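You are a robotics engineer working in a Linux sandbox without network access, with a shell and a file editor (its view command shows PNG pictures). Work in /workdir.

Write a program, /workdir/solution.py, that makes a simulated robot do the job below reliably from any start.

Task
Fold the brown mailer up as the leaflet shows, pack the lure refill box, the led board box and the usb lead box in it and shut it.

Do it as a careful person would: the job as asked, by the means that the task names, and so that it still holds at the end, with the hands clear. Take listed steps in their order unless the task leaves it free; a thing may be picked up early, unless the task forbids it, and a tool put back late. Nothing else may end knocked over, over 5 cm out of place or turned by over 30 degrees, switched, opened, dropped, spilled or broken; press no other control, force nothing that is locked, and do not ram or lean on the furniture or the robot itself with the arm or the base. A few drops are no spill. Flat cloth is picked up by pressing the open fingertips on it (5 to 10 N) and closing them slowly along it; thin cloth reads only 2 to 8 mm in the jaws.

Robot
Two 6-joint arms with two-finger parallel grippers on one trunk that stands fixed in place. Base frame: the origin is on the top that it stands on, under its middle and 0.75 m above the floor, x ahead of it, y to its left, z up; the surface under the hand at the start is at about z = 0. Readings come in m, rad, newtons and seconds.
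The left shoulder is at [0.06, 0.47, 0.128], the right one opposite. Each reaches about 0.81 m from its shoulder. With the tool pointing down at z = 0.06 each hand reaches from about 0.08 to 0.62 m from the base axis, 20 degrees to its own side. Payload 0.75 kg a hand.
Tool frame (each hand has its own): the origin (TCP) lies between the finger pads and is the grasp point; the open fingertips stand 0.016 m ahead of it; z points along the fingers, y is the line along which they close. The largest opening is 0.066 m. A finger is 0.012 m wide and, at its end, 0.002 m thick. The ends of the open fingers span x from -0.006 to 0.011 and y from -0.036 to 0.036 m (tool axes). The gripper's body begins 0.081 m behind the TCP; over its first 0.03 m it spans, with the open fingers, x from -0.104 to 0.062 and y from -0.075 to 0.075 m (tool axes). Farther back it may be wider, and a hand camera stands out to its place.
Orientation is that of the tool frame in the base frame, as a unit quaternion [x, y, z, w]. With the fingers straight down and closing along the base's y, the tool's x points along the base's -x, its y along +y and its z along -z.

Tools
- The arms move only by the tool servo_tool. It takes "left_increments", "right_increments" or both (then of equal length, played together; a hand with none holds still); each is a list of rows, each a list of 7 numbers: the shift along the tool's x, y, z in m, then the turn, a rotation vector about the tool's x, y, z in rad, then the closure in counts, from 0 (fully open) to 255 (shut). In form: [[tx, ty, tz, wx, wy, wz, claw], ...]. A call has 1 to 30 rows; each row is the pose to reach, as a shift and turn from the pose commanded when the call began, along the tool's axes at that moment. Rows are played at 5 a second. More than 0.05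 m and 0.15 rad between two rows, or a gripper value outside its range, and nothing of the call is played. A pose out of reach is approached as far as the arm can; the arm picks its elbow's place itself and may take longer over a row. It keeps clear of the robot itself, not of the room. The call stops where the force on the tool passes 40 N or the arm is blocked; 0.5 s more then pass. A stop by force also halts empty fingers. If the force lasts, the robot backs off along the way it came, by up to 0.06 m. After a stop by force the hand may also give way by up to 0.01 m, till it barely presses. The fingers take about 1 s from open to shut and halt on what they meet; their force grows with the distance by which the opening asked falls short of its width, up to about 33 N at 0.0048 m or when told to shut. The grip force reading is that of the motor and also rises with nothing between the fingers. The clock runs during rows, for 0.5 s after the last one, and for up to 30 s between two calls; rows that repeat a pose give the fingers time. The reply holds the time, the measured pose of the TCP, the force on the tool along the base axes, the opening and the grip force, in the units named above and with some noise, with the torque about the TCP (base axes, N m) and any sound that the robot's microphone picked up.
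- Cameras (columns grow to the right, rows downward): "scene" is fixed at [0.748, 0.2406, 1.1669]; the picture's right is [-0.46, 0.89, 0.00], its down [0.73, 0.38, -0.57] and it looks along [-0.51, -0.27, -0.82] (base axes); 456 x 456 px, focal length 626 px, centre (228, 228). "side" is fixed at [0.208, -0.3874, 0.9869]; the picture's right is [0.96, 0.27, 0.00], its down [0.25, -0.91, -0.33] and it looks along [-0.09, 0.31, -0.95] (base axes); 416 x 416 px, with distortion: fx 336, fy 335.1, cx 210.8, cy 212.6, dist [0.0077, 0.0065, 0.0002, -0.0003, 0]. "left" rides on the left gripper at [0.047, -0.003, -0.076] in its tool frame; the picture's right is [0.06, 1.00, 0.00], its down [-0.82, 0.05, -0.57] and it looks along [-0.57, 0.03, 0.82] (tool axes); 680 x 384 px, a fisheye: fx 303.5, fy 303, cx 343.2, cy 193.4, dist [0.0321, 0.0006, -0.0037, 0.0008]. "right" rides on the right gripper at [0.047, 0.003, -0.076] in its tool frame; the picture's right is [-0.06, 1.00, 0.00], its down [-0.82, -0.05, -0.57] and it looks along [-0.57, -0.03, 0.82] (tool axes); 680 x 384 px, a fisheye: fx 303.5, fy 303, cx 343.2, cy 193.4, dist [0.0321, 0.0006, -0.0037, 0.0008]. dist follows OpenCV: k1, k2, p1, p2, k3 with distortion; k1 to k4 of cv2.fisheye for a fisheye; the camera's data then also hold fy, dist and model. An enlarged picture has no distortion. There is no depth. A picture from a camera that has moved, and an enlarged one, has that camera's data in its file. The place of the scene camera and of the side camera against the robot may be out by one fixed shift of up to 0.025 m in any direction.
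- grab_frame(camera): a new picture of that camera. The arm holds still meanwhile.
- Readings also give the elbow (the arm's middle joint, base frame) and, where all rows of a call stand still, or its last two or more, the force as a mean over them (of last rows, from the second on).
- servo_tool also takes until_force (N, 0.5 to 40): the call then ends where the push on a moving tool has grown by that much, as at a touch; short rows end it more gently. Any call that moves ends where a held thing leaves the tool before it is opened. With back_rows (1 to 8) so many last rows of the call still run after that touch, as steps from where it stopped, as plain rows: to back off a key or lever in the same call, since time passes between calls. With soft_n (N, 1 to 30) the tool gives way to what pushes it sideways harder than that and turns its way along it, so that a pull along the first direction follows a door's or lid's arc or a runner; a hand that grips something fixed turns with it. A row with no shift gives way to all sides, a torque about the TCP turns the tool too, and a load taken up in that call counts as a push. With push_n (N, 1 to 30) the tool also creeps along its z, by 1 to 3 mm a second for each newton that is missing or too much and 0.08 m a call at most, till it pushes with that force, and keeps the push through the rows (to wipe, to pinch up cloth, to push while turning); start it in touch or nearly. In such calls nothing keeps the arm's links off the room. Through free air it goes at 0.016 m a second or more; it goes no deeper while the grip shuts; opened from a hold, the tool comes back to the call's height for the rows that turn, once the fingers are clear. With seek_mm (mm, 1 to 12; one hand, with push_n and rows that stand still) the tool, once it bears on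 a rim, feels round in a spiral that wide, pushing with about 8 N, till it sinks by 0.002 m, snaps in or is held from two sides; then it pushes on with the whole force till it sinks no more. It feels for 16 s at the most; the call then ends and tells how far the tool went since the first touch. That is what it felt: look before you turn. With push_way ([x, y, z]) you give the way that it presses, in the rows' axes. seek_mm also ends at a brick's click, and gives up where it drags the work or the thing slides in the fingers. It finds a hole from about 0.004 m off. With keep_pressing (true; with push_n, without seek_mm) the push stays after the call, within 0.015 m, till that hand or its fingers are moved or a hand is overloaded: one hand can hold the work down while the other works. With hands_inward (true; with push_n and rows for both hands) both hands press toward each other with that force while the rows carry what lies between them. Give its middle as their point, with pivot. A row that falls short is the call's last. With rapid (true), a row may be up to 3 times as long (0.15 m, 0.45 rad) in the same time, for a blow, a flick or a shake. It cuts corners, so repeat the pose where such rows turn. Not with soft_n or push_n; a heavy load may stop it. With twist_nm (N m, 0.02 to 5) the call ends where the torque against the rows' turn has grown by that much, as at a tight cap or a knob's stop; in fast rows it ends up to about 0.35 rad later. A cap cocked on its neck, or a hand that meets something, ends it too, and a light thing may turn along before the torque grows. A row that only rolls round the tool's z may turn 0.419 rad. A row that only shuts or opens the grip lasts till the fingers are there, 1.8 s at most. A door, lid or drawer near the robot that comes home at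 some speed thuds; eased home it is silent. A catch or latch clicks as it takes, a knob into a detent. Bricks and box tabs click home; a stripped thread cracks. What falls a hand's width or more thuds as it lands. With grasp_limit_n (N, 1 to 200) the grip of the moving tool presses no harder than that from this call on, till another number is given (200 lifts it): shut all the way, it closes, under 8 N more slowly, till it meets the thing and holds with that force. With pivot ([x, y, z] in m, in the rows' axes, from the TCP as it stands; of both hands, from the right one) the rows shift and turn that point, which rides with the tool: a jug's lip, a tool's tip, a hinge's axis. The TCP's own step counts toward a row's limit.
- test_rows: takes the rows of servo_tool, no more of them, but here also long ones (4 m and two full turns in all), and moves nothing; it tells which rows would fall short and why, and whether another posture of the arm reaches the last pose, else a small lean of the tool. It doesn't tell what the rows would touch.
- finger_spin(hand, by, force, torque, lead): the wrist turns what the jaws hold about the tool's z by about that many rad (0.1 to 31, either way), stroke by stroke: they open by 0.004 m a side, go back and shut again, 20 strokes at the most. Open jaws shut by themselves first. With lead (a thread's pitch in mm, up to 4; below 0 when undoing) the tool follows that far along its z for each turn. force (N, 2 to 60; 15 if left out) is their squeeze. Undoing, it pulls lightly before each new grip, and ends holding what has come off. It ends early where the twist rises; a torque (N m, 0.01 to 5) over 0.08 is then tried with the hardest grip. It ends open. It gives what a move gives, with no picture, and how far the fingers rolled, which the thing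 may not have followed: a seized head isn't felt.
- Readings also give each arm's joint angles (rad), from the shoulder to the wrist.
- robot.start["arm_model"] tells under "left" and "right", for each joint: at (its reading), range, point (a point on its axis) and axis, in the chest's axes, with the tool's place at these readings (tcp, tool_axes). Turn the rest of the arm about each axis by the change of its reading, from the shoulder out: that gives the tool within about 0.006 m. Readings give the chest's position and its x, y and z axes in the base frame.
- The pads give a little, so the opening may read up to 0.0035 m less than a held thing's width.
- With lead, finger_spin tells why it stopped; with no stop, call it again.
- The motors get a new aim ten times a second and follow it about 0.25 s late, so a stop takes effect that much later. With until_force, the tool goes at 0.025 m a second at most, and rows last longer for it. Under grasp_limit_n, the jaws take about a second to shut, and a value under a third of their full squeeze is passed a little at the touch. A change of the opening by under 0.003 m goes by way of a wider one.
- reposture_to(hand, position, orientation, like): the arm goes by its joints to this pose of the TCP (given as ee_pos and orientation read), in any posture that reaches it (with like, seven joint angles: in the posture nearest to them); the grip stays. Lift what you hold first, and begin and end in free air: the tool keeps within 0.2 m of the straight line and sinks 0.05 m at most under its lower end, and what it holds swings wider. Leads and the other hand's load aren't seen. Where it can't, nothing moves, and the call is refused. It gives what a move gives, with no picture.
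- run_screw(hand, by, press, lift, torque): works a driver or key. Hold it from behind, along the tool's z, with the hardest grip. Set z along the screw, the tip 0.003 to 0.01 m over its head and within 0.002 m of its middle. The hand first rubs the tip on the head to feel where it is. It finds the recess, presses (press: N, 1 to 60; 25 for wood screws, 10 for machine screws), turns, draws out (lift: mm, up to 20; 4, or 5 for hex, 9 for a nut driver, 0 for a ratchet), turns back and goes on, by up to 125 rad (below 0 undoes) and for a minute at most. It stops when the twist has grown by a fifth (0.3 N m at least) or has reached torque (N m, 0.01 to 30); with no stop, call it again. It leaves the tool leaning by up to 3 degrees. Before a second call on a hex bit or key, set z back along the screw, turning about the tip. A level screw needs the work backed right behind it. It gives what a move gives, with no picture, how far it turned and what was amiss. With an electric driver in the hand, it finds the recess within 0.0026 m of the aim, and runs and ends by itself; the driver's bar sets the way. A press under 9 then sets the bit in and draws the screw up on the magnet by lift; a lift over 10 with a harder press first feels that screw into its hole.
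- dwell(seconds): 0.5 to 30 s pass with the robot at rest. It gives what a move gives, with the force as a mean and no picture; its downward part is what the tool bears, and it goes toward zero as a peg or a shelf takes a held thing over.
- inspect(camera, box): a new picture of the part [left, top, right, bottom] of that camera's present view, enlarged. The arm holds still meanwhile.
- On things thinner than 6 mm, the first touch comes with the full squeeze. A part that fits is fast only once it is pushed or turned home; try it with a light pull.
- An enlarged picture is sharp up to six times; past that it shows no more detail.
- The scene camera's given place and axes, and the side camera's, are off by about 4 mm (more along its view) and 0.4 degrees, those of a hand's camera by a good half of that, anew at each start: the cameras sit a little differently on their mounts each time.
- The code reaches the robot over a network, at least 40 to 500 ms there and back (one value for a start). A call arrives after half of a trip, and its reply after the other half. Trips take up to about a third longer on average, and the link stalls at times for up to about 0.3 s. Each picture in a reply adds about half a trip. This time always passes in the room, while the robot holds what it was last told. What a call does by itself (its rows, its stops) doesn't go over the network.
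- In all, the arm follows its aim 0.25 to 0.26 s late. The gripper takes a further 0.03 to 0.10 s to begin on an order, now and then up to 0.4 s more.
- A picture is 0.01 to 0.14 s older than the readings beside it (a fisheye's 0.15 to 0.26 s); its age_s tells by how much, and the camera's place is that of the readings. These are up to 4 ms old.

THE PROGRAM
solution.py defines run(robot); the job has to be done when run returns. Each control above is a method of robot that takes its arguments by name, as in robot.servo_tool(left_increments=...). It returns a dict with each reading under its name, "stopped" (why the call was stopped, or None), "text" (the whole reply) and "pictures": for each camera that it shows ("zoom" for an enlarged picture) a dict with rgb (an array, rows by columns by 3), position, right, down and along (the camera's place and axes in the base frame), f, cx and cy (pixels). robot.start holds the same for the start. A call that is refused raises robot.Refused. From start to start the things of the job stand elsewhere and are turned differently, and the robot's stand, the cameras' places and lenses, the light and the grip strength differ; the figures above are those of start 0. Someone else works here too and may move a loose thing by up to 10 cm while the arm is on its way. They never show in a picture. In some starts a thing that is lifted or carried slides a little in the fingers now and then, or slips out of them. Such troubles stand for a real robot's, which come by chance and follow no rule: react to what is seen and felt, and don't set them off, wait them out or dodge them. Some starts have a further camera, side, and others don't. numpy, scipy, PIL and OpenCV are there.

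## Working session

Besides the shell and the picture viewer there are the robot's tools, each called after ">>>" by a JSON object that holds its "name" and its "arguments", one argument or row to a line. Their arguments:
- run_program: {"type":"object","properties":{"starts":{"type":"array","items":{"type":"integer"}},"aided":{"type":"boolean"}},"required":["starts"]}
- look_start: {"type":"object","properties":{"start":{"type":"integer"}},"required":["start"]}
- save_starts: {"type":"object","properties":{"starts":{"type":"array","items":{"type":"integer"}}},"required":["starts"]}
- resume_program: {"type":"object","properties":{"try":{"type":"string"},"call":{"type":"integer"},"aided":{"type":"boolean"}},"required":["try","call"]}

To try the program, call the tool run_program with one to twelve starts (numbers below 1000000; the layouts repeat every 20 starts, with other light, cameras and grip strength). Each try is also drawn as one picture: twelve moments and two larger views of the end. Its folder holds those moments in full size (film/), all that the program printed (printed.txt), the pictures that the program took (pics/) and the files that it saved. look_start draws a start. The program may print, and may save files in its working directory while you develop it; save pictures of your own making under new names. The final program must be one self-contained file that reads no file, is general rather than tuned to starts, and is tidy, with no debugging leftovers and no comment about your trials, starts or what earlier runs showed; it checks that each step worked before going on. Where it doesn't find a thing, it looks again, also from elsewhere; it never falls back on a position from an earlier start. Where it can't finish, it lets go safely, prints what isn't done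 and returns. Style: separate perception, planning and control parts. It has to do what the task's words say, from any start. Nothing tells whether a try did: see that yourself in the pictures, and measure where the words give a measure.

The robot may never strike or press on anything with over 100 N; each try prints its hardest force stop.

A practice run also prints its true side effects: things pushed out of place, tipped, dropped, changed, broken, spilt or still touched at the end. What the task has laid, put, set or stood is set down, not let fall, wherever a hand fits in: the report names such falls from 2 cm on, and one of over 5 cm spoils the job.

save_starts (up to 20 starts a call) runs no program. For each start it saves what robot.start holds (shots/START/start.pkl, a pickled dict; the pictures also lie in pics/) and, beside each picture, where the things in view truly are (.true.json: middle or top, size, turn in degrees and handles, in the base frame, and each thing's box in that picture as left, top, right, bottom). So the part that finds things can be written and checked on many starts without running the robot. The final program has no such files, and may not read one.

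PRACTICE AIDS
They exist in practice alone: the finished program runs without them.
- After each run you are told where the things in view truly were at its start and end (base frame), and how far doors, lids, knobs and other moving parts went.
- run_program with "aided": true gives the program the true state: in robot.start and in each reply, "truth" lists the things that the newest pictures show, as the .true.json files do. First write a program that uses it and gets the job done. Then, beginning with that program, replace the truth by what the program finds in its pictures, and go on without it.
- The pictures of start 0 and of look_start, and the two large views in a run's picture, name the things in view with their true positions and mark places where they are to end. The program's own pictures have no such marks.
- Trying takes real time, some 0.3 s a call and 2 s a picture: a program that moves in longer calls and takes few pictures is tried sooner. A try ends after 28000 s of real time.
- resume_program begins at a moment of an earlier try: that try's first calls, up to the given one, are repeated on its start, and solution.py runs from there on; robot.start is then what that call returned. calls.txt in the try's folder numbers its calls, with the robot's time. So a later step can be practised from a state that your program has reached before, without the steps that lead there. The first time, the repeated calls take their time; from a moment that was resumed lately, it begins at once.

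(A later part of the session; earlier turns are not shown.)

```bash
cd /workdir; cat src/a_geometry.py src/b_mailer.py src/c_robot.py
```

```text
"""Fold a roll-end mailer from its flat blank, pack three small boxes in it and shut it.

Lengths are in millimetres and angles in radians, unless a name or call says degrees.
Poses are 4 x 4 matrices in the robot's base frame.
"""
import functools
import itertools
from collections import namedtuple

import cv2
import numpy as np
from scipy import fft, ndimage, optimize
from scipy.spatial.distance import cdist
from scipy.spatial.transform import Rotation

# ======================================================================================
# Geometry
# ======================================================================================

X, Y, Z = np.eye(3)
rad = np.radians


def vec(*values):
    return np.array(values, float)


def unit(v):
    v = np.asarray(v, float)
    return v / (np.linalg.norm(v, axis=-1, keepdims=True) + 1e-12)


def wrap(angle):
    return (angle + np.pi) % (2 * np.pi) - np.pi


def turn(rotvec):
    """Rotation matrix of a rotation vector."""
    return cv2.Rodrigues(np.asarray(rotvec, float))[0]


def rotvec(R):
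    return Rotation.from_matrix(R[:3, :3]).as_rotvec()


def pose(R=np.eye(3), p=(0, 0, 0)):
    T = np.eye(4)
    T[:3, :3] = R
    T[:3, 3] = p
    return T


def planar(x, y, yaw):
    return pose(turn(Z * yaw), (x, y, 0))


def heading(T):
    return np.arctan2(T[1, 0], T[0, 0])


def inverse(T):
    return pose(T[:3, :3].T, -T[:3, :3].T @ T[:3, 3])


def apply(T, points):
    return np.asarray(points, float) @ T[:3, :3].T + T[:3, 3]


def about(point, axis, angle):
    """The motion that turns space about a line."""
    R = turn(np.asarray(axis) * angle)
    return pose(R, point - R @ point)


def nudged(T, step):
    """T shifted by step[:3] and turned about its own origin by step[3:], in base axes."""
    return pose(turn(step[3:]) @ T[:3, :3], T[:3, 3] + step[:3])


def blend(A, B, share):
    return nudged(A, share * difference(A, B))


def difference(A, B):
    return np.concatenate([B[:3, 3] - A[:3, 3], rotvec(B[:3, :3] @ A[:3, :3].T)])


def axes(z, y):
    """Orientation with this z axis and its y axis as near to y as can be."""
    z = unit(z)
    y = unit(y - z * (y @ z))
    return np.column_stack([np.cross(y, z), y, z])


# ======================================================================================
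# The mailer: a tree of stiff panels joined by creases
# ======================================================================================
# Mailer frame: origin under the middle of the floor, x to the right, y toward the lid.

CARD = 3.0
FRONT_Y, BACK_Y, LID_Y, TUCK_Y, TUCK_END = -56.5, 56.5, 119.5, 229.1, 285.4
OUTER_X, TOP_X, INNER_X, INNER_END = 93.3, 156.5, 163.2, 223.7
EAR_X, EAR_END, WING_X, WING_END = 90.0, 142.0, 82.0, 135.8
WALL = 63.0


class Panel:
    """A convex piece of card, given where it lies in the flat blank."""

    def __init__(self, parent, hinge, outward, outline):
        self.parent = parent
        self.hinge = vec(*hinge, CARD / 2)
        self.outward = vec(*outward, 0)
        self.axis = np.cross(self.outward, Z)
        outline = np.array(outline, float)
        if cv2.contourArea(outline.astype(np.float32), oriented=True) < 0:
            outline = outline[::-1]
        self.outline = outline
        sides = unit(np.roll(outline, -1, 0) - outline)
        self.normals = np.column_stack([sides[:, 1], -sides[:, 0]])
        self.offsets = np.sum(self.normals * outline, 1)

    def beyond(self, xy):
        """How far points of the panel's plane lie outside it (negative inside)."""
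        return (xy @ self.normals.T - self.offsets).max(-1)


def make_panels():
    def both_x(half):
        return half + [(-x, y) for x, y in half[::-1]]

    def both_y(half):
        return half + [(x, -y) for x, y in half[::-1]]

    panels = {
        "floor": Panel(None, (0, 0), (0, 1), both_x([(OUTER_X, FRONT_Y), (OUTER_X, BACK_Y)])),
        "front": Panel("floor", (0, FRONT_Y), (0, -1), both_x([(EAR_X, FRONT_Y), (EAR_X, FRONT_Y - WALL)])),
        "back": Panel("floor", (0, BACK_Y), (0, 1), both_x([(EAR_X, BACK_Y), (EAR_X, LID_Y)])),
        "lid": Panel("back", (0, LID_Y), (0, 1), both_x([(WING_X, LID_Y), (WING_X, TUCK_Y)])),
        "tuck": Panel("lid", (0, TUCK_Y), (0, 1), both_x(
            [(77.2, TUCK_Y), (77.2, 263.5), (75.5, 272), (70.7, 279), (63.5, 283.7), (55, TUCK_END)])),
    }
    ear = [(EAR_X, 60.3), (138, 60.3), (EAR_END, 64), (EAR_END, 101.5), (117.5, 115.5), (EAR_X, 117.3)]
    wing = [(WING_X, 122), (90, 123), (98, 126.5), (109, 134), (118, 143), (127, 154), (WING_END, 168),
            (WING_END, 203), (WING_X, 221.5)]
    for s in (-1, 1):
        def add(name, parent, x, outline):
            panels[name, s] = Panel(parent, (s * x, 0), (s, 0), [(s * u, v) for u, v in outline])

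        add("front ear", "front", EAR_X, [(x, -y) for x, y in ear])
        add("back ear", "back", EAR_X, ear)
        add("wing", "lid", WING_X, wing)
        add("outer", "floor", OUTER_X, both_y([(OUTER_X, 57.5), (TOP_X, 57.5)]))
        add("top", ("outer", s), TOP_X, both_y([(TOP_X, 53.7), (INNER_X, 53.7)]))
        add("inner", ("top", s), INNER_X, both_y([(INNER_X, 53.7), (INNER_END, 50.7)]))
    return panels


PANELS = make_panels()
NAMES = list(PANELS)
CREASES = NAMES[1:]


class Mailer:
    """Where the mailer stands and how far each crease is folded."""

    def __init__(self, place, folds=None):
        self.place = place
        self.folds = dict(folds or dict.fromkeys(CREASES, 0.0))

    def folded(self, changes):
        return Mailer(self.place, {**self.folds, **changes})

    def moved(self, place):
        return Mailer(place, self.folds)

    def frames(self):
        """For each panel, the motion from the flat blank to where it is now."""
        frames = {"floor": self.place}
        for name in CREASES:
            panel = PANELS[name]
            frames[name] = frames[panel.parent] @ about(panel.hinge, panel.axis, self.folds[name])
        return frames


# ======================================================================================
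# The robot: kinematics and shape
# ======================================================================================

SHOULDERS = {"left": vec(60, 470, 128), "right": vec(60, -470, 128)}
OTHER = {"left": "right", "right": "left"}
UPPER_ARM, FOREARM, HAND, CROOK = 305.9, 300.0, 199.7, 0.1974
JOINT_LOW = vec(-2.2, -1.3, 0.38, -2.75, 0.22, -2.85)
JOINT_HIGH = vec(2.2, 1.17, 2.85, 2.75, 2.1, 2.85)
OPEN, TIP, TIP_X = 66.0, 16.0, 1.7
CAMERA_AT, CAMERA_LOOKS = vec(47, 0, -76), vec(-0.57, 0, 0.82)


def spin(axis, angles):
    """A stack of rotations about the y (1) or z (2) axis."""
    i, j = (axis + 1) % 3, (axis + 2) % 3
    R = np.zeros(np.shape(angles) + (3, 3))
    R[..., axis, axis] = 1
    R[..., i, i] = R[..., j, j] = np.cos(angles)
    R[..., j, i] = np.sin(angles)
    R[..., i, j] = -R[..., j, i]
    return R


def stack_poses(R, p):
    T = np.zeros(np.broadcast_shapes(R.shape[:-2], p.shape[:-1]) + (4, 4))
    T[..., :3, :3], T[..., :3, 3], T[..., 3, 3] = R, p, 1
    return T


def links(q):
    """Tool pose, elbow, wrist and joint axes in the shoulder's frame, for any stack of joint angles."""
    q = np.moveaxis(np.asarray(q), -1, 0)
    waist = spin(2, q[0])
    elbow = UPPER_ARM * (waist @ spin(1, q[1] + CROOK))[..., 2]
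    fore = waist @ spin(1, q[1] + q[2])
    wrist = elbow + FOREARM * fore[..., 2]
    rolled = fore @ spin(2, q[3])
    R = rolled @ spin(1, q[4]) @ spin(2, q[5])
    hinges = [waist[..., 2], waist[..., 1], waist[..., 1], fore[..., 2], rolled[..., 1], R[..., 2]]
    return stack_poses(R, wrist + HAND * R[..., 2]), elbow, wrist, hinges


def solve_joints(T):
    """Joint angles for tool poses in the shoulder's frame; too far a pose gives a straight elbow."""
    w = T[..., :3, 3] - HAND * T[..., :3, 2]
    out = np.hypot(w[..., 0], w[..., 1])
    bend = np.arccos(np.clip((out ** 2 + w[..., 2] ** 2 - UPPER_ARM ** 2 - FOREARM ** 2)
                             / (2 * UPPER_ARM * FOREARM), -1, 1))
    lean = np.arctan2(out, w[..., 2]) - np.arctan2(FOREARM * np.sin(bend), UPPER_ARM + FOREARM * np.cos(bend))
    waist = np.arctan2(w[..., 1], w[..., 0])
    Q = np.swapaxes(spin(2, waist) @ spin(1, lean + bend), -1, -2) @ T[..., :3, :3]
    return np.stack([waist, lean - CROOK, bend + CROOK, np.arctan2(Q[..., 1, 2], Q[..., 0, 2]),
                     np.arccos(np.clip(Q[..., 2, 2], -1, 1)), np.arctan2(Q[..., 2, 1], -Q[..., 2, 0])], -1)


def joint_room(q):
    """How far the joint that is nearest to the end of its working range is from it."""
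    return np.minimum(q - JOINT_LOW, JOINT_HIGH - q).min(-1)


class Chain:
    """One arm as it truly is: errors of the joints' zeros, of its base and of its camera's mount."""

    SPREAD = vec(.02, .015, .015, .08, .04, .05, 5, 5, 3, .007, .007, .002, 2.5, 2.5, 2.5, .005, .005, .005)

    def __init__(self, side, errors=np.zeros(18)):
        self.side, self.errors = side, errors
        self.zeros = errors[:6]
        self.nominal = pose(p=SHOULDERS[side])
        self.base = nudged(self.nominal, errors[6:12])

    def tool(self, q):
        return self.base @ links(q)[0]

    def joints(self, T):
        return solve_joints(inverse(self.base) @ T)

    def camera(self, read_q, read_pose):
        """The true pose of the hand's camera, from the joints and camera pose as they were read."""
        mount = inverse(self.nominal @ links(read_q)[0]) @ read_pose
        return self.tool(read_q + self.zeros) @ nudged(mount, self.errors[12:])

    def spheres(self, q):
        """Centres of the balls that cover upper arm and forearm; their radii are ARM_RADII."""
        _, elbow, wrist, _ = links(q)
        shares = np.linspace(0.2, 1, 7)[:, None]
        elbow, wrist = elbow[..., None, :], wrist[..., None, :]
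        return apply(self.base, np.concatenate([shares * elbow, elbow + shares * (wrist - elbow)], -2))


ARM_RADII = vec(55, 50, 45, 45, 55, 65, 65, 50, 45, 45, 45, 45, 45, 45)


class Frustum:
    """A convex piece of the hand between two rectangles (x from, x to, y from, y to, depth behind the tips)."""

    def __init__(self, near, far):
        ends = [[(x, y, TIP - s) for x, y in ((x0, y0), (x1, y0), (x1, y1), (x0, y1))] for x0, x1, y0, y1, s in (near, far)]
        a, b = np.array(ends, float)
        self.corners = np.vstack([a, b])
        flanks = np.cross(b - a, np.roll(a, -1, 0) - a)
        self.normals = np.vstack([unit(flanks), Z, -Z])
        self.offsets = np.sum(self.normals * np.vstack([a, a[0], b[0]]), 1)
        rims = np.vstack([a, (a + np.roll(a, -1, 0)) / 2]), np.vstack([b, (b + np.roll(b, -1, 0)) / 2])
        self.skin = np.vstack([rims[0] + share * (rims[1] - rims[0]) for share in (0, 0.5, 1)])


FINGERS = [Frustum(*[(x0, x1, *sorted((0, s * y)), depth) for x0, x1, y, depth in ends])
           for s in (-1, 1) for ends in (((-4.3, 7.7, 2.3, 0), (-28, 30, 25, 60)), ((-28, 30, 25, 60), (-26, 26, 36, 97)))]
FINGER_SIDES = vec(-1, -1, 1, 1)
PALM = [Frustum((-24, 24, -75, 75, 95), (-28, 28, -60, 60, 140)),
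        Frustum((-30, 30, -38, 38, 140), (-30, 30, -38, 38, 215)),
        Frustum((28, 64, -18, 18, 78), (20, 64, -18, 18, 125)),
        Frustum((-108, -55, -25, 25, 102), (-116, -28, -25, 25, 160))]
PIECES = FINGERS + PALM
PIECE_SLIDES = np.concatenate([FINGER_SIDES / 2, np.zeros(len(PALM))])[:, None] * Y
PIECE_NORMALS = np.array([piece.normals for piece in PIECES])
PIECE_OFFSETS = np.array([piece.offsets for piece in PIECES])
PIECE_SKINS = np.array([piece.skin for piece in PIECES])


POLE_LOW, POLE_HIGH, POLE_RADIUS, FOOT_RADIUS = vec(0, 0, 95), vec(-240, 0, 800), 20.0, 47.0
BASE_RADIUS, PLATE_RADIUS = 72.0, 108.0


def piece_offsets(opening):
    return PIECE_OFFSETS + opening * np.sum(PIECE_NORMALS * PIECE_SLIDES[:, None], -1)


def hand_skin(T, opening):
    """Points on the hand's surface, by piece, for any stack of tool poses."""
    local = PIECE_SKINS + np.asarray(opening)[..., None, None, None] * PIECE_SLIDES[:, None]
    return local @ np.swapaxes(T[..., None, :3, :3], -1, -2) + T[..., None, None, :3, 3]


def hand_gaps(T, opening, points):
    """For each piece of the hand, about how far the nearest of the points is from it (negative inside)."""
    local = ((points - T[:3, 3]) @ T[:3, :3]).astype(np.float32)
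    heights = PIECE_NORMALS.astype(np.float32) @ local.T - piece_offsets(opening)[..., None].astype(np.float32)
    return heights.max(1).min(1)
```

```bash
cd /workdir; cat src/d_vision.py
```

```text
# ======================================================================================
# Perception
# ======================================================================================

class View:
    """One picture with its lens and the pose that its camera is believed to have."""

    def __init__(self, picture, source=None, read_q=None):
        self.source, self.read_q = source, read_q
        self.rgb = picture["rgb"].astype(np.float32)
        self.focal = vec(picture["f"], picture.get("fy", picture["f"]))
        self.centre = vec(picture["cx"], picture["cy"]) - 0.5
        self.dist = picture.get("dist")
        self.fisheye = picture.get("model") == "fisheye"
        u, _, vt = np.linalg.svd(np.column_stack([picture[k] for k in ("right", "down", "along")]))
        self.pose = self.read_pose = pose(u @ vt, 1000 * np.asarray(picture["position"]))
        self.size = self.rgb.shape[1::-1]
        smooth = cv2.GaussianBlur(self.rgb, (0, 0), 0.8) + 8
        self.light = np.log(smooth.mean(2))
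        self.brown = np.log(smooth[..., 0] / smooth[..., 2])
        self.green = np.log(smooth[..., 1] / np.sqrt(smooth[..., 0] * smooth[..., 2]))
        self.usable = cv2.erode((smooth.max(2) > 22).astype(np.uint8), np.ones((5, 5)))

    def project(self, points, camera=None):
        p = apply(inverse(self.pose if camera is None else camera), points)
        if self.fisheye:
            r = np.hypot(p[..., 0], p[..., 1]) + 1e-9
            t = np.arctan2(r, p[..., 2])
            scale = t * np.polyval([*self.dist[::-1], 1], t * t) / r
        else:
            scale = 1 / np.maximum(p[..., 2], 1)
            if self.dist is not None:
                r2 = (p[..., 0] ** 2 + p[..., 1] ** 2) * scale ** 2
                scale = scale * (1 + self.dist[0] * r2 + self.dist[1] * r2 * r2)
        return self.centre + self.focal * p[..., :2] * scale[..., None]

    def rays(self, pixels):
        m = (np.asarray(pixels, float) - self.centre) / self.focal
        r = np.linalg.norm(m, axis=-1, keepdims=True) + 1e-9
        t = r
        for _ in range(4 if self.dist is not None else 0):
            t = r / np.polyval([*self.dist[:4 if self.fisheye else 2][::-1], 1], t * t)
        t = t if self.fisheye else np.arctan(t)
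        return np.concatenate([m / r * np.sin(t), np.cos(t)], -1) @ self.pose[:3, :3].T

    def hide_robot(self, arms, own=None, border=4):
        """Mark what the robot covers. arms holds a chain, joint angles and opening for each arm."""
        columns, rows = (np.arange(0, n, 4) + 1.5 for n in self.size)
        rays, eye = self.rays(np.stack(np.meshgrid(columns, rows), -1)), self.pose[:3, 3]
        covered = np.zeros(rays.shape[:2], bool)
        balls = [(POLE_LOW + share * (POLE_HIGH - POLE_LOW), POLE_RADIUS + 5) for share in np.linspace(0, 1, 36)]
        balls += [(25 * Z, FOOT_RADIUS + 6), (60 * Z, FOOT_RADIUS), (POLE_HIGH, 110)]
        for chain, q, opening in arms:
            balls += [(SHOULDERS[chain.side] * vec(1, 1, 0.6), BASE_RADIUS + 15)]
            balls += list(zip(chain.spheres(q), ARM_RADII)) * (chain.side != own)
            T = chain.tool(q)
            pieces = slice(0, len(FINGERS) + 1 if chain.side == own else None)
            for normals, offsets in zip(PIECE_NORMALS[pieces] @ T[:3, :3].T, piece_offsets(opening)):
                slope = rays @ normals.T
                t = (offsets - normals @ (eye - T[:3, 3])) / (slope + 1e-12)
                covered |= np.where(slope < 0, t, 0).max(-1).clip(0) < np.where(slope > 0, t, np.inf).min(-1)
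        for centre, radius in balls:
            reach = np.linalg.norm(centre - eye)
            covered |= rays @ (centre - eye) > np.sqrt(max(reach ** 2 - radius ** 2, 0))
        covered = cv2.resize(covered.astype(np.uint8), self.size, interpolation=cv2.INTER_NEAREST)
        self.usable &= 1 - cv2.dilate(covered, np.ones((2 * border + 1,) * 2))

    @staticmethod
    def sample(layer, pixels, outside=0):
        grid = pixels.reshape(-1, pixels.shape[-2], 2).astype(np.float32)
        return cv2.remap(layer, grid, None, cv2.INTER_LINEAR, borderValue=outside).reshape(pixels.shape[:-1])


Edges = namedtuple("Edges", "panel point outward crease")


def make_edges(spacing=5.0):
    """Points along the cut edges and creases of the blank, and round its four slots."""
    rows = []

    def trace(index, a, b, outward):
        count = max(1, int(np.linalg.norm(b - a) / spacing))
        for share in (np.arange(count) + 0.5) / count:
            p = a + share * (b - a)
            joined = [i for i, other in enumerate(PANELS.values()) if other.beyond(p + 0.3 * outward) < 0]
            name = NAMES[index]
            notch = name == "front" and abs(p[0]) < 14 and p[1] < -100
            tab = name[0] == "inner" and abs(p[0]) > INNER_END - 1 and 16 < abs(p[1]) < 43
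            if not notch and not tab:
                rows.append((index, vec(*p, CARD / 2), vec(*outward, 0), bool(joined)))

    for index, panel in enumerate(PANELS.values()):
        for a, b, outward in zip(panel.outline, np.roll(panel.outline, -1, 0), panel.normals):
            trace(index, a, b, outward)
    return Edges(*map(np.array, zip(*rows)))


EDGES = make_edges()


def first_hit(frames, eye, targets):
    """Which panel each ray from the eye through a target meets first, and at what share of the way."""
    share = np.full(len(targets), np.inf)
    which = np.full(len(targets), -1)
    for index, name in enumerate(NAMES):
        back = inverse(frames[name])
        origin, ways = apply(back, eye), (targets - eye) @ back[:3, :3].T
        t = (CARD / 2 - origin[2]) / (ways[:, 2] + 1e-12)
        hit = (t > 0) & (t < share) & (PANELS[name].beyond(origin[:2] + t[:, None] * ways[:, :2]) < 0)
        share[hit], which[hit] = t[hit], index
    return which, share


def outline_in(view, frames):
    """The edge points that should stand out against the surroundings in this view.

    Gives their panels, their places in the blank, their pixels and the outward normals in the picture.
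    """
    T = np.array([frames[name] for name in NAMES])[EDGES.panel]
    R, eye = T[:, :3, :3], view.pose[:3, 3]
    points = np.einsum("nij,nj->ni", R, EDGES.point) + T[:, :3, 3]
    outward, normal = np.einsum("nij,nj->ni", R, EDGES.outward), R[:, :, 2]
    tangent = np.cross(outward, normal)
    away = unit(np.cross(tangent, points - eye))
    away *= np.sign(np.sum(away * outward, 1))[:, None]
    rim = np.sign(np.sum(away * normal, 1))[:, None] * CARD / 2
    points = points + rim * normal
    keep = (first_hit(frames, eye, points + 0.8 * away)[0] < 0) & (first_hit(frames, eye, points + 4 * away)[0] < 0)
    pixels = view.project(points)
    along = unit(view.project(points + tangent) - pixels)
    across = np.column_stack([along[:, 1], -along[:, 0]])
    across *= np.sign(np.sum(across * (view.project(points + away) - pixels), 1))[:, None]
    keep &= view.sample(view.usable, pixels[None])[0] > 0
    return EDGES.panel[keep], (EDGES.point + rim * Z)[keep], pixels[keep], across[keep]


def find_steps(view, pixels, across, reach):
    """Along each normal, the offset and height of the likeliest step from card to not card."""
    offsets = np.arange(-reach - 3, reach + 3.1, 0.5)
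    line = pixels[:, None] + offsets[:, None] * across[:, None]
    brown = view.sample(view.brown, line, np.nan)
    step = -ndimage.gaussian_filter1d(brown, 2.0, axis=1, order=1) * 6.5
    clear = ndimage.minimum_filter1d(view.sample(view.usable, line), 9, axis=1) > 0
    step = np.where(clear & np.isfinite(step), step, 0)[:, 5:-5]
    offsets = offsets[5:-5]
    peak = np.zeros_like(step, bool)
    peak[:, 1:-1] = (step[:, 1:-1] >= step[:, :-2]) & (step[:, 1:-1] > step[:, 2:])
    peak[:, 1:-1] &= (step[:, :-2] > 0) & (step[:, 2:] > 0)
    best = np.argmax(np.where(peak, np.minimum(step, 0.25), 0) * np.exp(-0.5 * (offsets / reach) ** 2), 1)
    best = np.clip(best, 1, len(offsets) - 2)
    rows = np.arange(len(best))
    before, at, after = step[rows, best - 1], step[rows, best], step[rows, best + 1]
    fine = 0.25 * (before - after) / np.minimum(before - 2 * at + after, -1e-9)
    return offsets[best] + np.clip(fine, -0.25, 0.25), np.where(peak[rows, best], at, 0)


Fit = namedtuple("Fit", "x covariance met share")


def fit_outline(views, unpack, spread, reaches, start=None):
    """Find the parameters for which the mailer's outline lies on the edges in the views.

    unpack turns parameters into a Mailer and one camera pose per view; spread is their prior
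    deviation from zero. Gives the parameters, their covariance and the share of edges that were met.
    """
    x = np.zeros(len(spread)) if start is None else start.copy()

    def pixels_of(params, matches):
        mailer, cameras = unpack(params)
        frames = mailer.frames()
        T = np.array([frames[name] for name in NAMES])
        return np.concatenate([
            np.sum((view.project(np.einsum("nij,nj->ni", T[panel, :3, :3], flat) + T[panel, :3, 3], camera)
                    - seen) * across, 1)
            for view, camera, (panel, flat, seen, across) in zip(views, cameras, matches)])

    for reach in reaches:
        mailer, cameras = unpack(x)
        frames, matches, expected = mailer.frames(), [], 0
        for view, camera in zip(views, cameras):
            view.pose = camera
            panel, flat, pixels, across = outline_in(view, frames)
            offset, height = find_steps(view, pixels, across, reach) if len(pixels) else (np.zeros(0),) * 2
            good = height > 0.06
            matches.append((panel[good], flat[good], (pixels + offset[:, None] * across)[good], across[good]))
            expected += len(pixels)
        miss = pixels_of(x, matches)
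        J = np.column_stack([(pixels_of(x + d, matches) - miss) / 1e-3 for d in np.diag(1e-3 * spread)])
        step = np.zeros(len(x))
        for scale in np.geomspace(reach, max(reach / 4, 0.8), 5):
            weight = 1 / (1 + ((miss + J @ step) / scale) ** 2) ** 2 / max(reach / 3, 1.0) ** 2
            information = J.T @ (weight[:, None] * J) + np.eye(len(x))
            step = -np.linalg.solve(information, J.T @ (weight * miss) + x / spread)
        x = x + step * spread
    for view, camera in zip(views, unpack(x)[1]):
        view.pose = camera
    met = np.sum(np.abs(miss + J @ step) < 1.5)
    return Fit(x, np.linalg.inv(information) * np.outer(spread, spread), met, met / max(expected, 1))


def fit_best(views, unpack, spread, tries, reach):
    """fit_outline from the likeliest of several starts drawn from the prior."""
    def agreement(x):
        mailer, cameras = unpack(x)
        frames, total = mailer.frames(), 0
        for view, camera in zip(views, cameras):
            view.pose = camera
            _, _, pixels, across = outline_in(view, frames)
            if len(pixels):
                sides = pixels[:, None] + reach * vec(-0.8, -0.3, 0.3, 0.8)[:, None] * across[:, None]
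                steps = view.sample(view.brown, sides) @ vec(1, 1, -1, -1) / 2
                total += np.sum((np.clip(steps, -0.25, 0.25) - 0.03) * view.sample(view.usable, sides).min(1))
        return total

    starts = [np.zeros(len(spread))]
    if tries:
        draws = np.random.default_rng(0).normal(0, spread, (tries, len(spread)))
        starts += sorted(draws, key=agreement)[-3:]
    reaches = [*np.geomspace(reach, 3, 6), 2.5, 2]
    best = None
    for start in starts:
        fit = fit_outline(views, unpack, spread, reaches, start)
        best = fit if best is None or fit.met * fit.share > best.met * best.share else best
        if best.share > 0.85:
            break
    for view, camera in zip(views, unpack(best.x)[1]):
        view.pose = camera
    return best


# ---- Calibration of arms and cameras against the flat blank ----

Sighting = namedtuple("Sighting", "source read_q read_pose relative weights")
TIP_CORNERS = np.array([(7.6, -33.3, TIP), (7.6, 33.3, TIP)])
FIXED_SPREAD = vec(12, 12, 12, .006, .006, .006)
SIGHTING_NOISE = vec(.4, .4, .4, .0012, .0012, .0012)


def find_tips(view, mount):
    """The pixels of the far corners of the open fingertips in a hand camera's view."""
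    found = []
    for expected, inward in zip(view.project(TIP_CORNERS, mount), (1, -1)):
        window = expected + np.stack(np.meshgrid(*[np.arange(-22, 22, 0.25)] * 2), -1)
        grey = view.sample(view.rgb.mean(2), window)
        finger = np.percentile(grey, 6)
        level = min((finger + np.percentile(grey, 65)) / 2, 1.5 * finger + 15)
        _, regions = cv2.connectedComponents((grey < level).astype(np.uint8))
        dark = window[regions == np.bincount(regions[grey <= finger]).argmax()]
        found.append(dark[np.argsort(dark @ vec(inward, -1))[-6:]].mean(0))
    return np.array(found)


class Calibration:
    """The errors of both arms and of the fixed cameras, as far as the sightings tell them."""

    SPREADS = {"left": Chain.SPREAD, "right": Chain.SPREAD, "scene": FIXED_SPREAD, "side": FIXED_SPREAD}

    def __init__(self):
        self.errors = {source: 0 * spread for source, spread in self.SPREADS.items()}
        self.sightings = []
        self.lenses, self.tips = {}, {side: [] for side in SHOULDERS}

    def camera(self, shot, errors=None):
        errors = (errors or self.errors)[shot.source]
        if shot.source in SHOULDERS:
            return Chain(shot.source, errors).camera(shot.read_q, shot.read_pose)
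        return nudged(shot.read_pose, errors)

    def count(self, source):
        return sum(sighting.source == source for sighting in self.sightings)

    def sight(self, view, blank):
        """Fit one view of the flat blank and keep what it tells; gives the fit."""
        guess, rough = self.camera(view), self.count(view.source) < 3
        spread = vec(10, 10, 10, .07, .07, .07) * (1 if rough else 0.5)
        if view.source in SHOULDERS:
            reach, mount = 30, inverse(Chain(view.source).tool(view.read_q)) @ view.read_pose
            self.lenses[view.source] = view, mount
            self.tips[view.source].append(find_tips(view, mount))
        else:
            reach, spread = 16, vec(12, 12, 12, .012, .012, .012)
        fit = fit_best([view], lambda x: (blank, [nudged(guess, x)]), spread, 200 if rough else 40, reach)
        if fit.share > 0.7 and fit.met > 50:
            weights = np.linalg.cholesky(np.linalg.inv(fit.covariance + np.diag(SIGHTING_NOISE ** 2))).T
            self.sightings.append(Sighting(view.source, view.read_q, view.read_pose, inverse(blank.place) @ view.pose, weights))
        return fit

    def solve(self, blank):
        """Adjust all errors and the blank's place to the sightings; gives the blank."""
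        spread = np.concatenate([*self.SPREADS.values(), [20, 20, 0.05]])
        cuts = np.cumsum([len(s) for s in self.SPREADS.values()])

        def unpack(z):
            *errors, (x, y, yaw) = np.split(z * spread, cuts)
            return dict(zip(self.SPREADS, errors)), nudged(blank.place, vec(x, y, 0, 0, 0, yaw))

        def misses(z):
            errors, place = unpack(z)
            blanks = [s.weights @ difference(self.camera(s, errors), place @ s.relative) for s in self.sightings]
            tips = [2 * (view.project(TIP_CORNERS, nudged(mount, errors[side][12:])) - np.median(self.tips[side], 0)).ravel()
                    for side, (view, mount) in self.lenses.items()]
            return np.concatenate([z, *blanks, *tips])

        start = np.concatenate([*self.errors.values(), np.zeros(3)]) / spread
        self.errors, place = unpack(optimize.least_squares(misses, start, loss="soft_l1", f_scale=3, max_nfev=8).x)
        return blank.moved(place)


# ---- The things on the table, found by laying their shapes over what the views show ----

CELL = 8.0
GRID = np.stack(np.meshgrid(np.arange(-704, 900, CELL), np.arange(-800, 801, CELL), indexing="ij"), -1)
STENCIL = np.stack(np.meshgrid(*[np.arange(-40, 41) * CELL] * 2, indexing="ij"), -1)
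BOARD_SIZE, LEAFLET_SIZE = vec(130, 280, 12), vec(420, 193, 265)


def ramp(values, zero, one):
    return np.clip((values - zero) / (one - zero), 0, 1)


def on_grid(view, layer, height):
    """A layer of the view as it falls on the level plane at this height, and where it can be trusted."""
    points = np.dstack([GRID, np.full(GRID.shape[:2], height)])
    pixels = view.project(points)
    steep = unit(view.pose[:3, 3] - points)[..., 2] > 0.3
    ahead = unit(points - view.pose[:3, 3]) @ view.pose[:3, 2] > 0.3
    return view.sample(layer, pixels), view.sample(view.usable, pixels) * steep * ahead


def shades(view):
    """How much each pixel looks like card, white paper, a printed box and the bare table, from 0 to 1."""
    near = (np.abs(GRID[..., 0] - 150) < 280) & (np.abs(GRID[..., 1]) < 420)
    (brown, seen), (light, _), (green, _) = (on_grid(view, layer, 0) for layer in (view.brown, view.light, view.green))
    seen = (seen > 0) & near
    if seen.sum() < 200:
        return dict.fromkeys(("card", "white", "print", "table"), np.zeros_like(view.brown))
    seen &= np.abs(brown - np.percentile(brown[seen], 25)) < 0.06
    brown, green = view.brown - np.median(brown[seen]), view.green - np.median(green[seen])
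    light = view.light - np.median(light[seen])
    white = ramp(light, 0.2, 0.35) * ramp(np.abs(brown), 0.17, 0.1)
    return {"card": ramp(brown, 0.15, 0.3) * ramp(np.abs(green), 0.2, 0.12),
            "white": white,
            "print": np.maximum(ramp(np.hypot(np.minimum(brown, 0), 2 * green), 0.2, 0.4), white),
            "table": ramp(np.hypot(brown, 2 * green), 0.14, 0.07) * ramp(light, 0.35, 0.22)}


def evidence(views, shade, height):
    """From -1 to 1 for each cell at this height: whether the views show the shade there."""
    total, count = 0, 0
    for view in views:
        values, seen = on_grid(view, view.shades[shade], height)
        total, count = total + (2 * values - 1) * seen, count + seen
    return (total / np.maximum(count, 1.5)).astype(np.float32)


def best_place(layers, turns=360):
    """Where stencils match their evidence best; each layer is (evidence, weight of a point in the thing's frame)."""
    shape, middle = (256, 256), len(STENCIL) // 2
    spectra = fft.rfft2(np.array([layer for layer, _ in layers]), shape)
    stencils = np.array([weight(STENCIL) for _, weight in layers], np.float32)
    stencils /= np.abs(stencils).sum()
    best = (-np.inf, None)
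    for degrees in range(0, turns, 3):
        M = cv2.getRotationMatrix2D((middle, middle), degrees, 1)
        turned = np.array([cv2.warpAffine(stencil, M, stencil.shape) for stencil in stencils])
        score = fft.irfft2(np.sum(spectra * np.conj(fft.rfft2(turned, shape)), 0), shape)
        score = np.roll(score, (middle, middle), (0, 1))[:GRID.shape[0], :GRID.shape[1]]
        cell = np.unravel_index(score.argmax(), score.shape)
        best = max(best, (score[cell], planar(*GRID[cell], rad(degrees))), key=lambda found: found[0])
    return best


def beyond_blank(xy):
    return np.min([panel.beyond(xy) for panel in PANELS.values()], 0)


def beyond_box(points, half):
    return (np.abs(points) - half).max(-1)


def band(distance, low, high):
    return 1.0 * ((distance > low) & (distance <= high))


def find_blank(views):
    def stencil(xy):
        distance = beyond_blank(xy)
        return band(distance, -99, 0) - 1.5 * band(distance, 3, 24)

    return best_place([(evidence(views, "card", CARD), stencil)])


def find_board(views, mailer):
    off_blank = beyond_blank(apply(inverse(mailer.place), np.dstack([GRID, 0 * GRID[..., 0]]))[..., :2]) > 8
    half = BOARD_SIZE[:2] / 2
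    printed = (evidence(views, "print", 28) + 0.4) * off_blank.astype(np.float32)
    bare = evidence(views, "table", 6) * off_blank.astype(np.float32)
    return best_place([
        (evidence(views, "card", 12) * off_blank.astype(np.float32), lambda xy: 1.5 * band(beyond_box(xy, half), -10, 0)),
        (printed, lambda xy: band(beyond_box(xy, half), -99, -24)),
        (bare, lambda xy: band(beyond_box(xy, half), 6, 22) - 0.5 * band(beyond_box(xy, half), -99, 0))], 180)


def find_leaflet(views):
    width, depth, height = LEAFLET_SIZE

    def face(z):
        def stencil(xy):
            strip = np.abs(xy[..., 1] - depth * (z / height - 0.5)) < 12
            return strip * (band(np.abs(xy[..., 0]), -1, width / 2) - 2 * band(np.abs(xy[..., 0]), width / 2 + 8, width / 2 + 40))
        return evidence(views, "white", z), stencil

    def foreground(xy):
        return band(xy[..., 1], -depth / 2 - 48, -depth / 2 - 6) * (np.abs(xy[..., 0]) < width / 2)

    return best_place([*map(face, (16, 50, 110, 170, 240)), (-evidence(views, "white", 0), foreground),
                       (evidence(views, "table", 0), foreground)])
```

```bash
cd /workdir; cat src/e_planning.py src/e_strokes.py
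```

```text
# ======================================================================================
# Planning
# ======================================================================================

Key = namedtuple("Key", "tool opening force", defaults=(np.zeros(3),))


def dense(keys, stride, swivel):
    """The keys with more put between them, so that no step shifts or turns the tool by more than given."""
    out = [keys[0]]
    for a, b in zip(keys, keys[1:]):
        step = difference(a.tool, b.tool)
        count = int(np.ceil(max(np.linalg.norm(step[:3]) / stride, np.linalg.norm(step[3:]) / swivel,
                                np.linalg.norm(b.force - a.force) / 5, abs(b.opening - a.opening) / 14, 1e-3)))
        for share in np.arange(1, count + 1) / count:
            out.append(Key(nudged(a.tool, share * step), a.opening + share * (b.opening - a.opening),
                           a.force + share * (b.force - a.force)))
    return out


def joint_path(waypoints, stride, swivel):
    """Joint angles along straight lines in joint space, spaced by the tool's shift and turn."""
    out = [waypoints[0]]
    for a, b in zip(waypoints, waypoints[1:]):
        shares = np.linspace(0, 1, 41)
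        T = links(a + shares[:, None] * (b - a))[0]
        shift = np.linalg.norm(np.diff(T[:, :3, 3], axis=0), axis=1)
        angle = np.arccos(np.clip((np.sum(T[1:, :3, :3] * T[:-1, :3, :3], (1, 2)) - 1) / 2, -1, 1))
        length = np.cumsum([0, *np.maximum(np.maximum(shift / stride, angle / swivel), np.abs(b - a).max() / 40 / 0.15)])
        count = max(1, int(np.ceil(length[-1])))
        out += [a + share * (b - a) for share in np.interp(np.arange(1, count + 1) / count * length[-1], length, shares)]
    return np.array(out)


def make_card_points(spacing=7.0):
    """Points that cover the blank, and the panel of each."""
    grid = np.stack(np.meshgrid(np.arange(-224, 225, spacing), np.arange(-119, 286, spacing)), -1).reshape(-1, 2)
    points, panels = [EDGES.point], [EDGES.panel]
    for index, panel in enumerate(PANELS.values()):
        inside = np.vstack([grid[panel.beyond(grid) < -2], panel.outline])
        points.append(np.column_stack([inside, np.full(len(inside), CARD / 2)]))
        panels.append(np.full(len(inside), index))
    return np.vstack(points), np.concatenate(panels)


CARD_POINTS, CARD_PANELS = make_card_points()


def card_points(mailer):
    frames = mailer.frames()
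    T = np.array([frames[name] for name in NAMES])[CARD_PANELS]
    return np.einsum("nij,nj->ni", T[:, :3, :3], CARD_POINTS) + T[:, :3, 3]


def box_gap(points, half):
    excess = np.abs(points) - half
    return np.linalg.norm(np.maximum(excess, 0), axis=-1) + np.minimum(excess.max(-1), 0)


def post_gap(points, centre, radius, height):
    return np.maximum(np.linalg.norm(points[..., :2] - centre[:2], axis=-1) - radius, points[..., 2] - height)


class Room:
    """The things that stay where they are. Gaps are measured from any stack of points."""

    def __init__(self, board=None, leaflet=None):
        self.board, self.leaflet = board, leaflet

    @staticmethod
    def pole_gap(points):
        way = unit(POLE_HIGH - POLE_LOW)
        offset = points - POLE_LOW
        shaft = np.linalg.norm(offset - np.maximum(offset @ way, 0)[..., None] * way, axis=-1) - POLE_RADIUS
        return np.minimum(shaft, post_gap(points, POLE_LOW, FOOT_RADIUS, POLE_LOW[2]))

    @staticmethod
    def base_gap(points):
        points = np.concatenate([points[..., :1], np.abs(points[..., 1:2]), points[..., 2:]], -1)
        shoulder = SHOULDERS["left"]
        return np.minimum.reduce([post_gap(points, shoulder, BASE_RADIUS, 170), post_gap(points, shoulder, PLATE_RADIUS, 25),
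                                  box_gap(points - (shoulder * vec(1, 1, 0) - 135 * X), vec(75, 55, 75))])

    def things_gap(self, points):
        gap = np.full(points.shape[:-1], 500.0)
        if self.board is not None:
            local = apply(inverse(self.board), points)
            gap = np.minimum(box_gap(local, BOARD_SIZE * vec(0.5, 0.5, 1)), box_gap(local, vec(52, 128, 30)))
        if self.leaflet is not None:
            local = apply(inverse(self.leaflet), points)
            slope = local @ unit(vec(0, -LEAFLET_SIZE[2], LEAFLET_SIZE[1])) - LEAFLET_SIZE[1:].prod() / 2 / np.hypot(*LEAFLET_SIZE[1:])
            gap = np.minimum(gap, np.maximum(box_gap(local, LEAFLET_SIZE * vec(0.5, 0.5, 1)), slope) - 10)
        return gap

    def gap(self, points):
        """The robot keeps some distance from itself, which counts as part of it."""
        return np.minimum(np.minimum(self.pole_gap(points), self.base_gap(points)) - 15, self.things_gap(points))

    def arm_gap(self, chain, q, opening):
        """For a stack of postures: how far hand and arm are from the fixed things."""
        skin, balls = hand_skin(chain.tool(q), opening), chain.spheres(q)
        arm = np.minimum(np.minimum(self.pole_gap(balls) - 15, self.things_gap(balls)), balls[..., 2]) - ARM_RADII
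        return np.minimum(self.gap(skin).min((-1, -2)), arm.min(-1))


def between_arms(chain, q, opening, other_chain, other_q, other_opening):
    """The gap between the two arms in one posture each."""
    T, U = chain.tool(q), other_chain.tool(other_q)
    skins = [hand_skin(tool, op).reshape(-1, 3) for tool, op in ((T, opening), (U, other_opening))]
    balls = [chain.spheres(q), other_chain.spheres(other_q)]
    gaps = [hand_gaps(T, opening, skins[1]).min(), hand_gaps(U, other_opening, skins[0]).min(),
            (cdist(balls[0], balls[1]) - ARM_RADII - ARM_RADII[:, None]).min(),
            (cdist(skins[0], balls[1]) - ARM_RADII).min(), (cdist(skins[1], balls[0]) - ARM_RADII).min()]
    return min(gaps)


class Surroundings:
    """All that one arm has to keep clear of while it travels: room, table, card and the other arm."""

    def __init__(self, chain, room, card, other):
        self.chain, self.room, self.card, self.other = chain, room, card, other

    def gaps(self, path, opening):
        gaps = self.room.arm_gap(self.chain, path, opening)
        tools = self.chain.tool(path)
        gaps = np.minimum(gaps, hand_skin(tools, opening)[..., 2].min((-1, -2)))
        for i, (q, T, balls) in enumerate(zip(path, tools, self.chain.spheres(path))):
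            gaps[i] = min(gaps[i], between_arms(self.chain, q, opening, *self.other) - 15)
            if len(self.card):
                gaps[i] = min(gaps[i], hand_gaps(T, opening, self.card).min(),
                              (cdist(self.card[::3], balls[6:]) - ARM_RADII[6:]).min())
        return gaps

    def passable(self, waypoints, opening, ends):
        """Whether the way keeps 25 mm clear; near its ends it may be as tight as they are."""
        for stride in (70, 20):
            path = joint_path(waypoints, stride, stride / 200)
            travel = np.cumsum([0, *np.linalg.norm(np.diff(self.chain.tool(path)[:, :3, 3], axis=0), axis=1)])
            needed = np.minimum(np.minimum(ends[0] - 2 + 0.15 * travel, ends[1] - 2 + 0.15 * (travel[-1] - travel)), 25)
            if np.any(self.gaps(path, opening) < needed):
                return False
        return True

    def route(self, start, goal, opening):
        """Waypoints in joint space from start to goal, or None."""
        ends = self.gaps(np.array([start, goal]), opening)
        rng = np.random.default_rng(0)

        def drawn_off(q, up, back):
            T = self.chain.tool(q)
            return np.clip(self.chain.joints(nudged(T, vec(*(up * Z - back * T[:3, 2]), 0, 0, 0))), JOINT_LOW, JOINT_HIGH)

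        def ways_out(q):
            tucked = q - vec(0, 0.45, -0.3, 0, 0, 0)
            return [[], [drawn_off(q, 60, 0)], [drawn_off(q, 30, 60)], [drawn_off(q, 150, 0)], [drawn_off(q, 90, 90)],
                    [drawn_off(q, 40, 30), np.clip(tucked, JOINT_LOW, JOINT_HIGH)]]

        options = [a + b[::-1] for a in ways_out(start) for b in ways_out(goal)]
        for _ in range(150):
            high = (start + goal) / 2 + rng.normal(0, [0.5, 0.2, 0.3, 0.4, 0.3, 0.5]) - vec(0, 0.6, 0, 0, 0, 0)
            a, b = (ways_out(q)[rng.integers(6)] for q in (start, goal))
            options.append(a + [np.clip(high, JOINT_LOW, JOINT_HIGH)] + b[::-1])
        options = [[start, *vias, goal] for vias in options]
        for waypoints in sorted(options, key=lambda w: np.abs(np.diff(w, axis=0) * vec(2, 2, 2, 1, 1, 0.6)).max(1).sum()):
            if self.passable(waypoints, opening, ends):
                return waypoints[1:]
        return None


def viewpoints(chain, target, distances, tilts, count, rng):
    """Postures in which the hand's camera looks at the target."""
    azimuth, roll = rng.uniform(-np.pi, np.pi, (2, count))
    tilt = rad(rng.uniform(*tilts, count))
    camera = spin(2, azimuth) @ spin(1, np.pi - tilt) @ spin(2, roll)
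    R = camera @ turn(Y * np.arctan2(-CAMERA_LOOKS[0], CAMERA_LOOKS[2]) * 0.75)
    eye = target - rng.uniform(*distances, (count, 1)) * camera[..., 2]
    q = chain.joints(stack_poses(R, eye - R @ CAMERA_AT))
    return q[joint_room(q) > 0.05]


# ---- Strokes: what a hand does to the mailer, laid out in the mailer's own frame ----

NO_FORCE = np.zeros(3)


class Stroke:
    """One way to do a step: keys for the tool, the mailer's shape at each, and the panels the fingers may touch."""

    def __init__(self, touches, cost=0.0, **notes):
        self.touches, self.cost, self.notes = [NAMES.index(name) for name in touches], cost, notes
        self.keys, self.shapes, self.sound = [], [], None

    def add(self, shape, R, point, opening, finger=0, force=NO_FORCE, lowest=None):
        """A key with the end of one finger's pad (finger -1 or 1, 0 for between both) at the point."""
        tool = pose(R, point - R @ vec(TIP_X, finger * opening / 2, TIP))
        if lowest is not None:
            tool[2, 3] += lowest - hand_skin(tool, opening)[..., 2].min()
        self.keys.append(Key(tool, opening, force))
        self.shapes.append(shape)

    def clearance(self, shapes=None):
        """The least gap to card that is not to be touched; the palm also has to clear the table."""
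        least = np.inf
        for key, shape in zip(self.keys, self.shapes):
            points, panels = shape.cloud if shapes is None else shapes
            touched = np.isin(panels, self.touches)
            heights = hand_skin(key.tool, key.opening)[..., 2]
            least = min(least, heights[len(FINGERS):].min() - 5, heights[:len(FINGERS), 8:].min() + 3,
                        hand_gaps(key.tool, key.opening, points[touched])[len(FINGERS):].min() - 4,
                        (hand_gaps(key.tool, key.opening, points[~touched]) - PALM_MARGIN).min())
            if least < 0:
                break
        return least

    def placed(self, place):
        return [Key(place @ key.tool, key.opening, place[:3, :3] @ key.force) for key in self.keys]


PALM_MARGIN = vec(*[0] * len(FINGERS), *[6] * len(PALM))


class Shape:
    """The mailer folded in some way, in its own frame."""

    def __init__(self, folds):
        self.folds = folds
        self.frames = Mailer(np.eye(4), folds).frames()

    def but(self, changes):
        """The same with some creases at other angles, given in degrees."""
        return Shape({**self.folds, **{name: rad(angle) for name, angle in changes.items()}})

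    def at(self, name, x, y, z=0.0):
        return apply(self.frames[name], (x, y, z))

    def way(self, name, direction):
        return self.frames[name][:3, :3] @ direction

    def cloud(self):
        points = card_points(Mailer(np.eye(4), self.folds))
        raised = points[:, 2] > 6
        return np.vstack([points[raised], points[~raised][::12] - 6 * Z]), np.append(CARD_PANELS[raised], CARD_PANELS[~raised][::12])


def leaning(outward, out, aside, flip):
    """A tool that closes along `outward` and leans that way by `out` and along the crease by `aside` degrees."""
    out, aside = rad(out), rad(aside)
    up = np.cos(aside) * (np.cos(out) * Z + np.sin(out) * outward) + np.sin(aside) * np.cross(outward, Z)
    return axes(-up, flip * (np.cos(out) * outward - np.sin(out) * Z))


def pointing(azimuth, lean, roll):
    """A tool whose hand leans toward the azimuth; all in degrees."""
    return spin(2, rad(azimuth)) @ spin(1, rad(lean)) @ spin(2, rad(roll - azimuth)) @ np.diag([-1.0, 1, -1])


def edge_lifts(shape, name, reach, places, angle=52):
    """Press a fingertip against a flat panel's end and carry that up by friction, so that it stays ajar."""
    panel = PANELS[name]
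    arc = [shape.but({name: a}) for a in (3, 10, 20, 30, 41, angle)]
    opening = 24.0
    for along, out, aside, flip in itertools.product(places, (10, 22, 34), (-38, -20, 0, 20, 38), (-1, 1)):
        stroke = Stroke([name], abs(aside) / 60 + abs(out - 28) / 40, along=along, out=out, aside=aside)
        R = leaning(panel.outward, out, aside, flip)
        edge = panel.hinge + reach * panel.outward + along * panel.axis
        stroke.add(shape, R, edge + 12 * panel.outward, opening, flip, lowest=22)
        stroke.add(shape, R, edge + 7 * panel.outward, opening, flip, lowest=0)
        stroke.add(shape, R, edge - 1 * panel.outward, opening, flip, lowest=-0.5)
        height = apply(stroke.keys[-1].tool, (TIP_X, flip * opening / 2, TIP))[2]
        stroke.add(shape, R, edge - 1 * panel.outward, opening, flip, -7 * panel.outward - 1.5 * Z, lowest=-0.5)
        for raised in arc:
            ahead = raised.way(name, panel.outward)
            stroke.add(raised, R, raised.at(name, *edge[:2], 1.0) + (height - 1) * Z - ahead, opening, flip, -7 * ahead)
        stroke.add(arc[-1], R, arc[-1].at(name, *edge[:2]) + 16 * ahead, opening, flip)
        yield stroke


def wall_pushes(shape, name, places, angle):
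    """Get a fingertip behind a wall that stands ajar and push it over."""
    panel, start = PANELS[name], np.degrees(shape.folds[name])
    arc = [shape.but({name: a}) for a in np.linspace(start, angle, 8)]
    opening, radius = 24.0, 50.0
    least = max(0, 55 - start)
    for along, out, last, aside, flip in itertools.product(places, (least, least + 12), (0, 25), (-38, -20, 0, 20, 38), (-1, 1)):
        stroke = Stroke([name], abs(aside) / 60, along=along, out=out, last=last, aside=aside)
        spot = panel.hinge + radius * panel.outward + along * panel.axis
        R = leaning(panel.outward, out, aside, flip)
        behind = shape.at(name, *spot[:2], -12)
        stroke.add(shape, R, behind + 30 * (shape.way(name, panel.outward) - R[:, 2]) / 2 + 6 * panel.outward, opening, flip)
        stroke.add(shape, R, behind + 12 * panel.outward * (start < 45), opening, flip)
        stroke.add(shape, R, behind, opening, flip)
        for share, pushed in zip(np.linspace(0, 1, len(arc)), arc):
            R = leaning(panel.outward, out + share * (last - out), aside, flip)
            stroke.add(pushed, R, pushed.at(name, *spot[:2]), opening, flip)
        back = shape.but({name: angle - 50})
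        stroke.add(back, R, back.at(name, *spot[:2], -3), opening, flip)
        stroke.add(back, R, back.at(name, *spot[:2], -8) - 35 * R[:, 2], opening, flip)
        yield stroke


def floor_holds(shape, push=16.0):
    """Press the shut fingers on the floor."""
    directions = [(0, 0)] + list(itertools.product(range(0, 360, 30), (18, 34, 50)))
    for x, y, (azimuth, lean), roll in itertools.product((-72, -40, 0, 40, 72), (-34, 0, 34), directions, range(0, 360, 45)):
        stroke = Stroke(["floor"], lean / 80, x=x, y=y, azimuth=azimuth, lean=lean, roll=roll)
        R = pointing(azimuth, lean, roll)
        tip = vec(x, y, CARD + 5 * np.sin(rad(lean)))
        stroke.add(shape, R, tip + 12 * Z - 25 * R[:, 2], 0)
        stroke.add(shape, R, tip + 5 * Z, 0)
        stroke.add(shape, R, tip, 0, force=-push * Z)
        yield stroke


Choice = namedtuple("Choice", "cost side stroke joints")


def reachable(strokes, chain, place):
    """The strokes that this arm can play with the mailer at this place, the most comfortable first."""
    q = chain.joints(place @ np.array([[key.tool for key in stroke.keys] for stroke in strokes]))
    room = joint_room(q).min(1)
    smooth = np.abs(np.diff(q, axis=1)).max((1, 2)) < 0.9
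    costs = [stroke.cost for stroke in strokes] + 2 * ramp(room, 0.45, 0) ** 2 + ramp(q[..., 4].min(1), 0.8, 0.2)
    return [Choice(costs[i], chain.side, strokes[i], q[i]) for i in np.argsort(costs) if room[i] > 0 and smooth[i]]


def workable(choices, chains, room, shapes=None):
    """Those of the choices that hit nothing."""
    for choice in choices:
        stroke = choice.stroke
        if stroke.sound is None:
            stroke.sound = stroke.clearance(shapes) > 2.5
        if stroke.sound and room.arm_gap(chains[choice.side], choice.joints, np.array([k.opening for k in stroke.keys])).min() > 8:
            yield choice


def swept(stroke):
    """The card in all shapes that it takes during the stroke."""
    clouds = [shape.cloud for shape in {id(shape): shape for shape in stroke.shapes}.values()]
    return tuple(np.concatenate([cloud[i][::2] for cloud in clouds]) for i in (0, 1))


def choose(strokes, holds, chains, room, place):
    """The best stroke and arm for it, and a hold by the other arm that keeps out of its way."""
    choices = sorted((c for chain in chains.values() for c in reachable(strokes, chain, place)), key=lambda c: c.cost)
    grips, best = {}, None
    for work in itertools.islice(workable(choices, chains, room), 14):
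        if not holds:
            return work, None
        if best and work.cost > best[0].cost + 0.4:
            break
        other = OTHER[work.side]
        if other not in grips:
            grips[other] = list(itertools.islice(workable(reachable(holds, chains[other], place), chains, room, swept(work.stroke)), 150))
        for hold in grips[other]:
            if best and work.cost + hold.cost > best[0].cost + best[1].cost:
                break
            grip = chains[other], hold.joints[-1], hold.stroke.keys[-1].opening
            if all(between_arms(chains[work.side], q, key.opening, *grip) > 35
                   for q, key in list(zip(work.joints, work.stroke.keys))[::-2]):
                best = work, hold
                break
    return best
```

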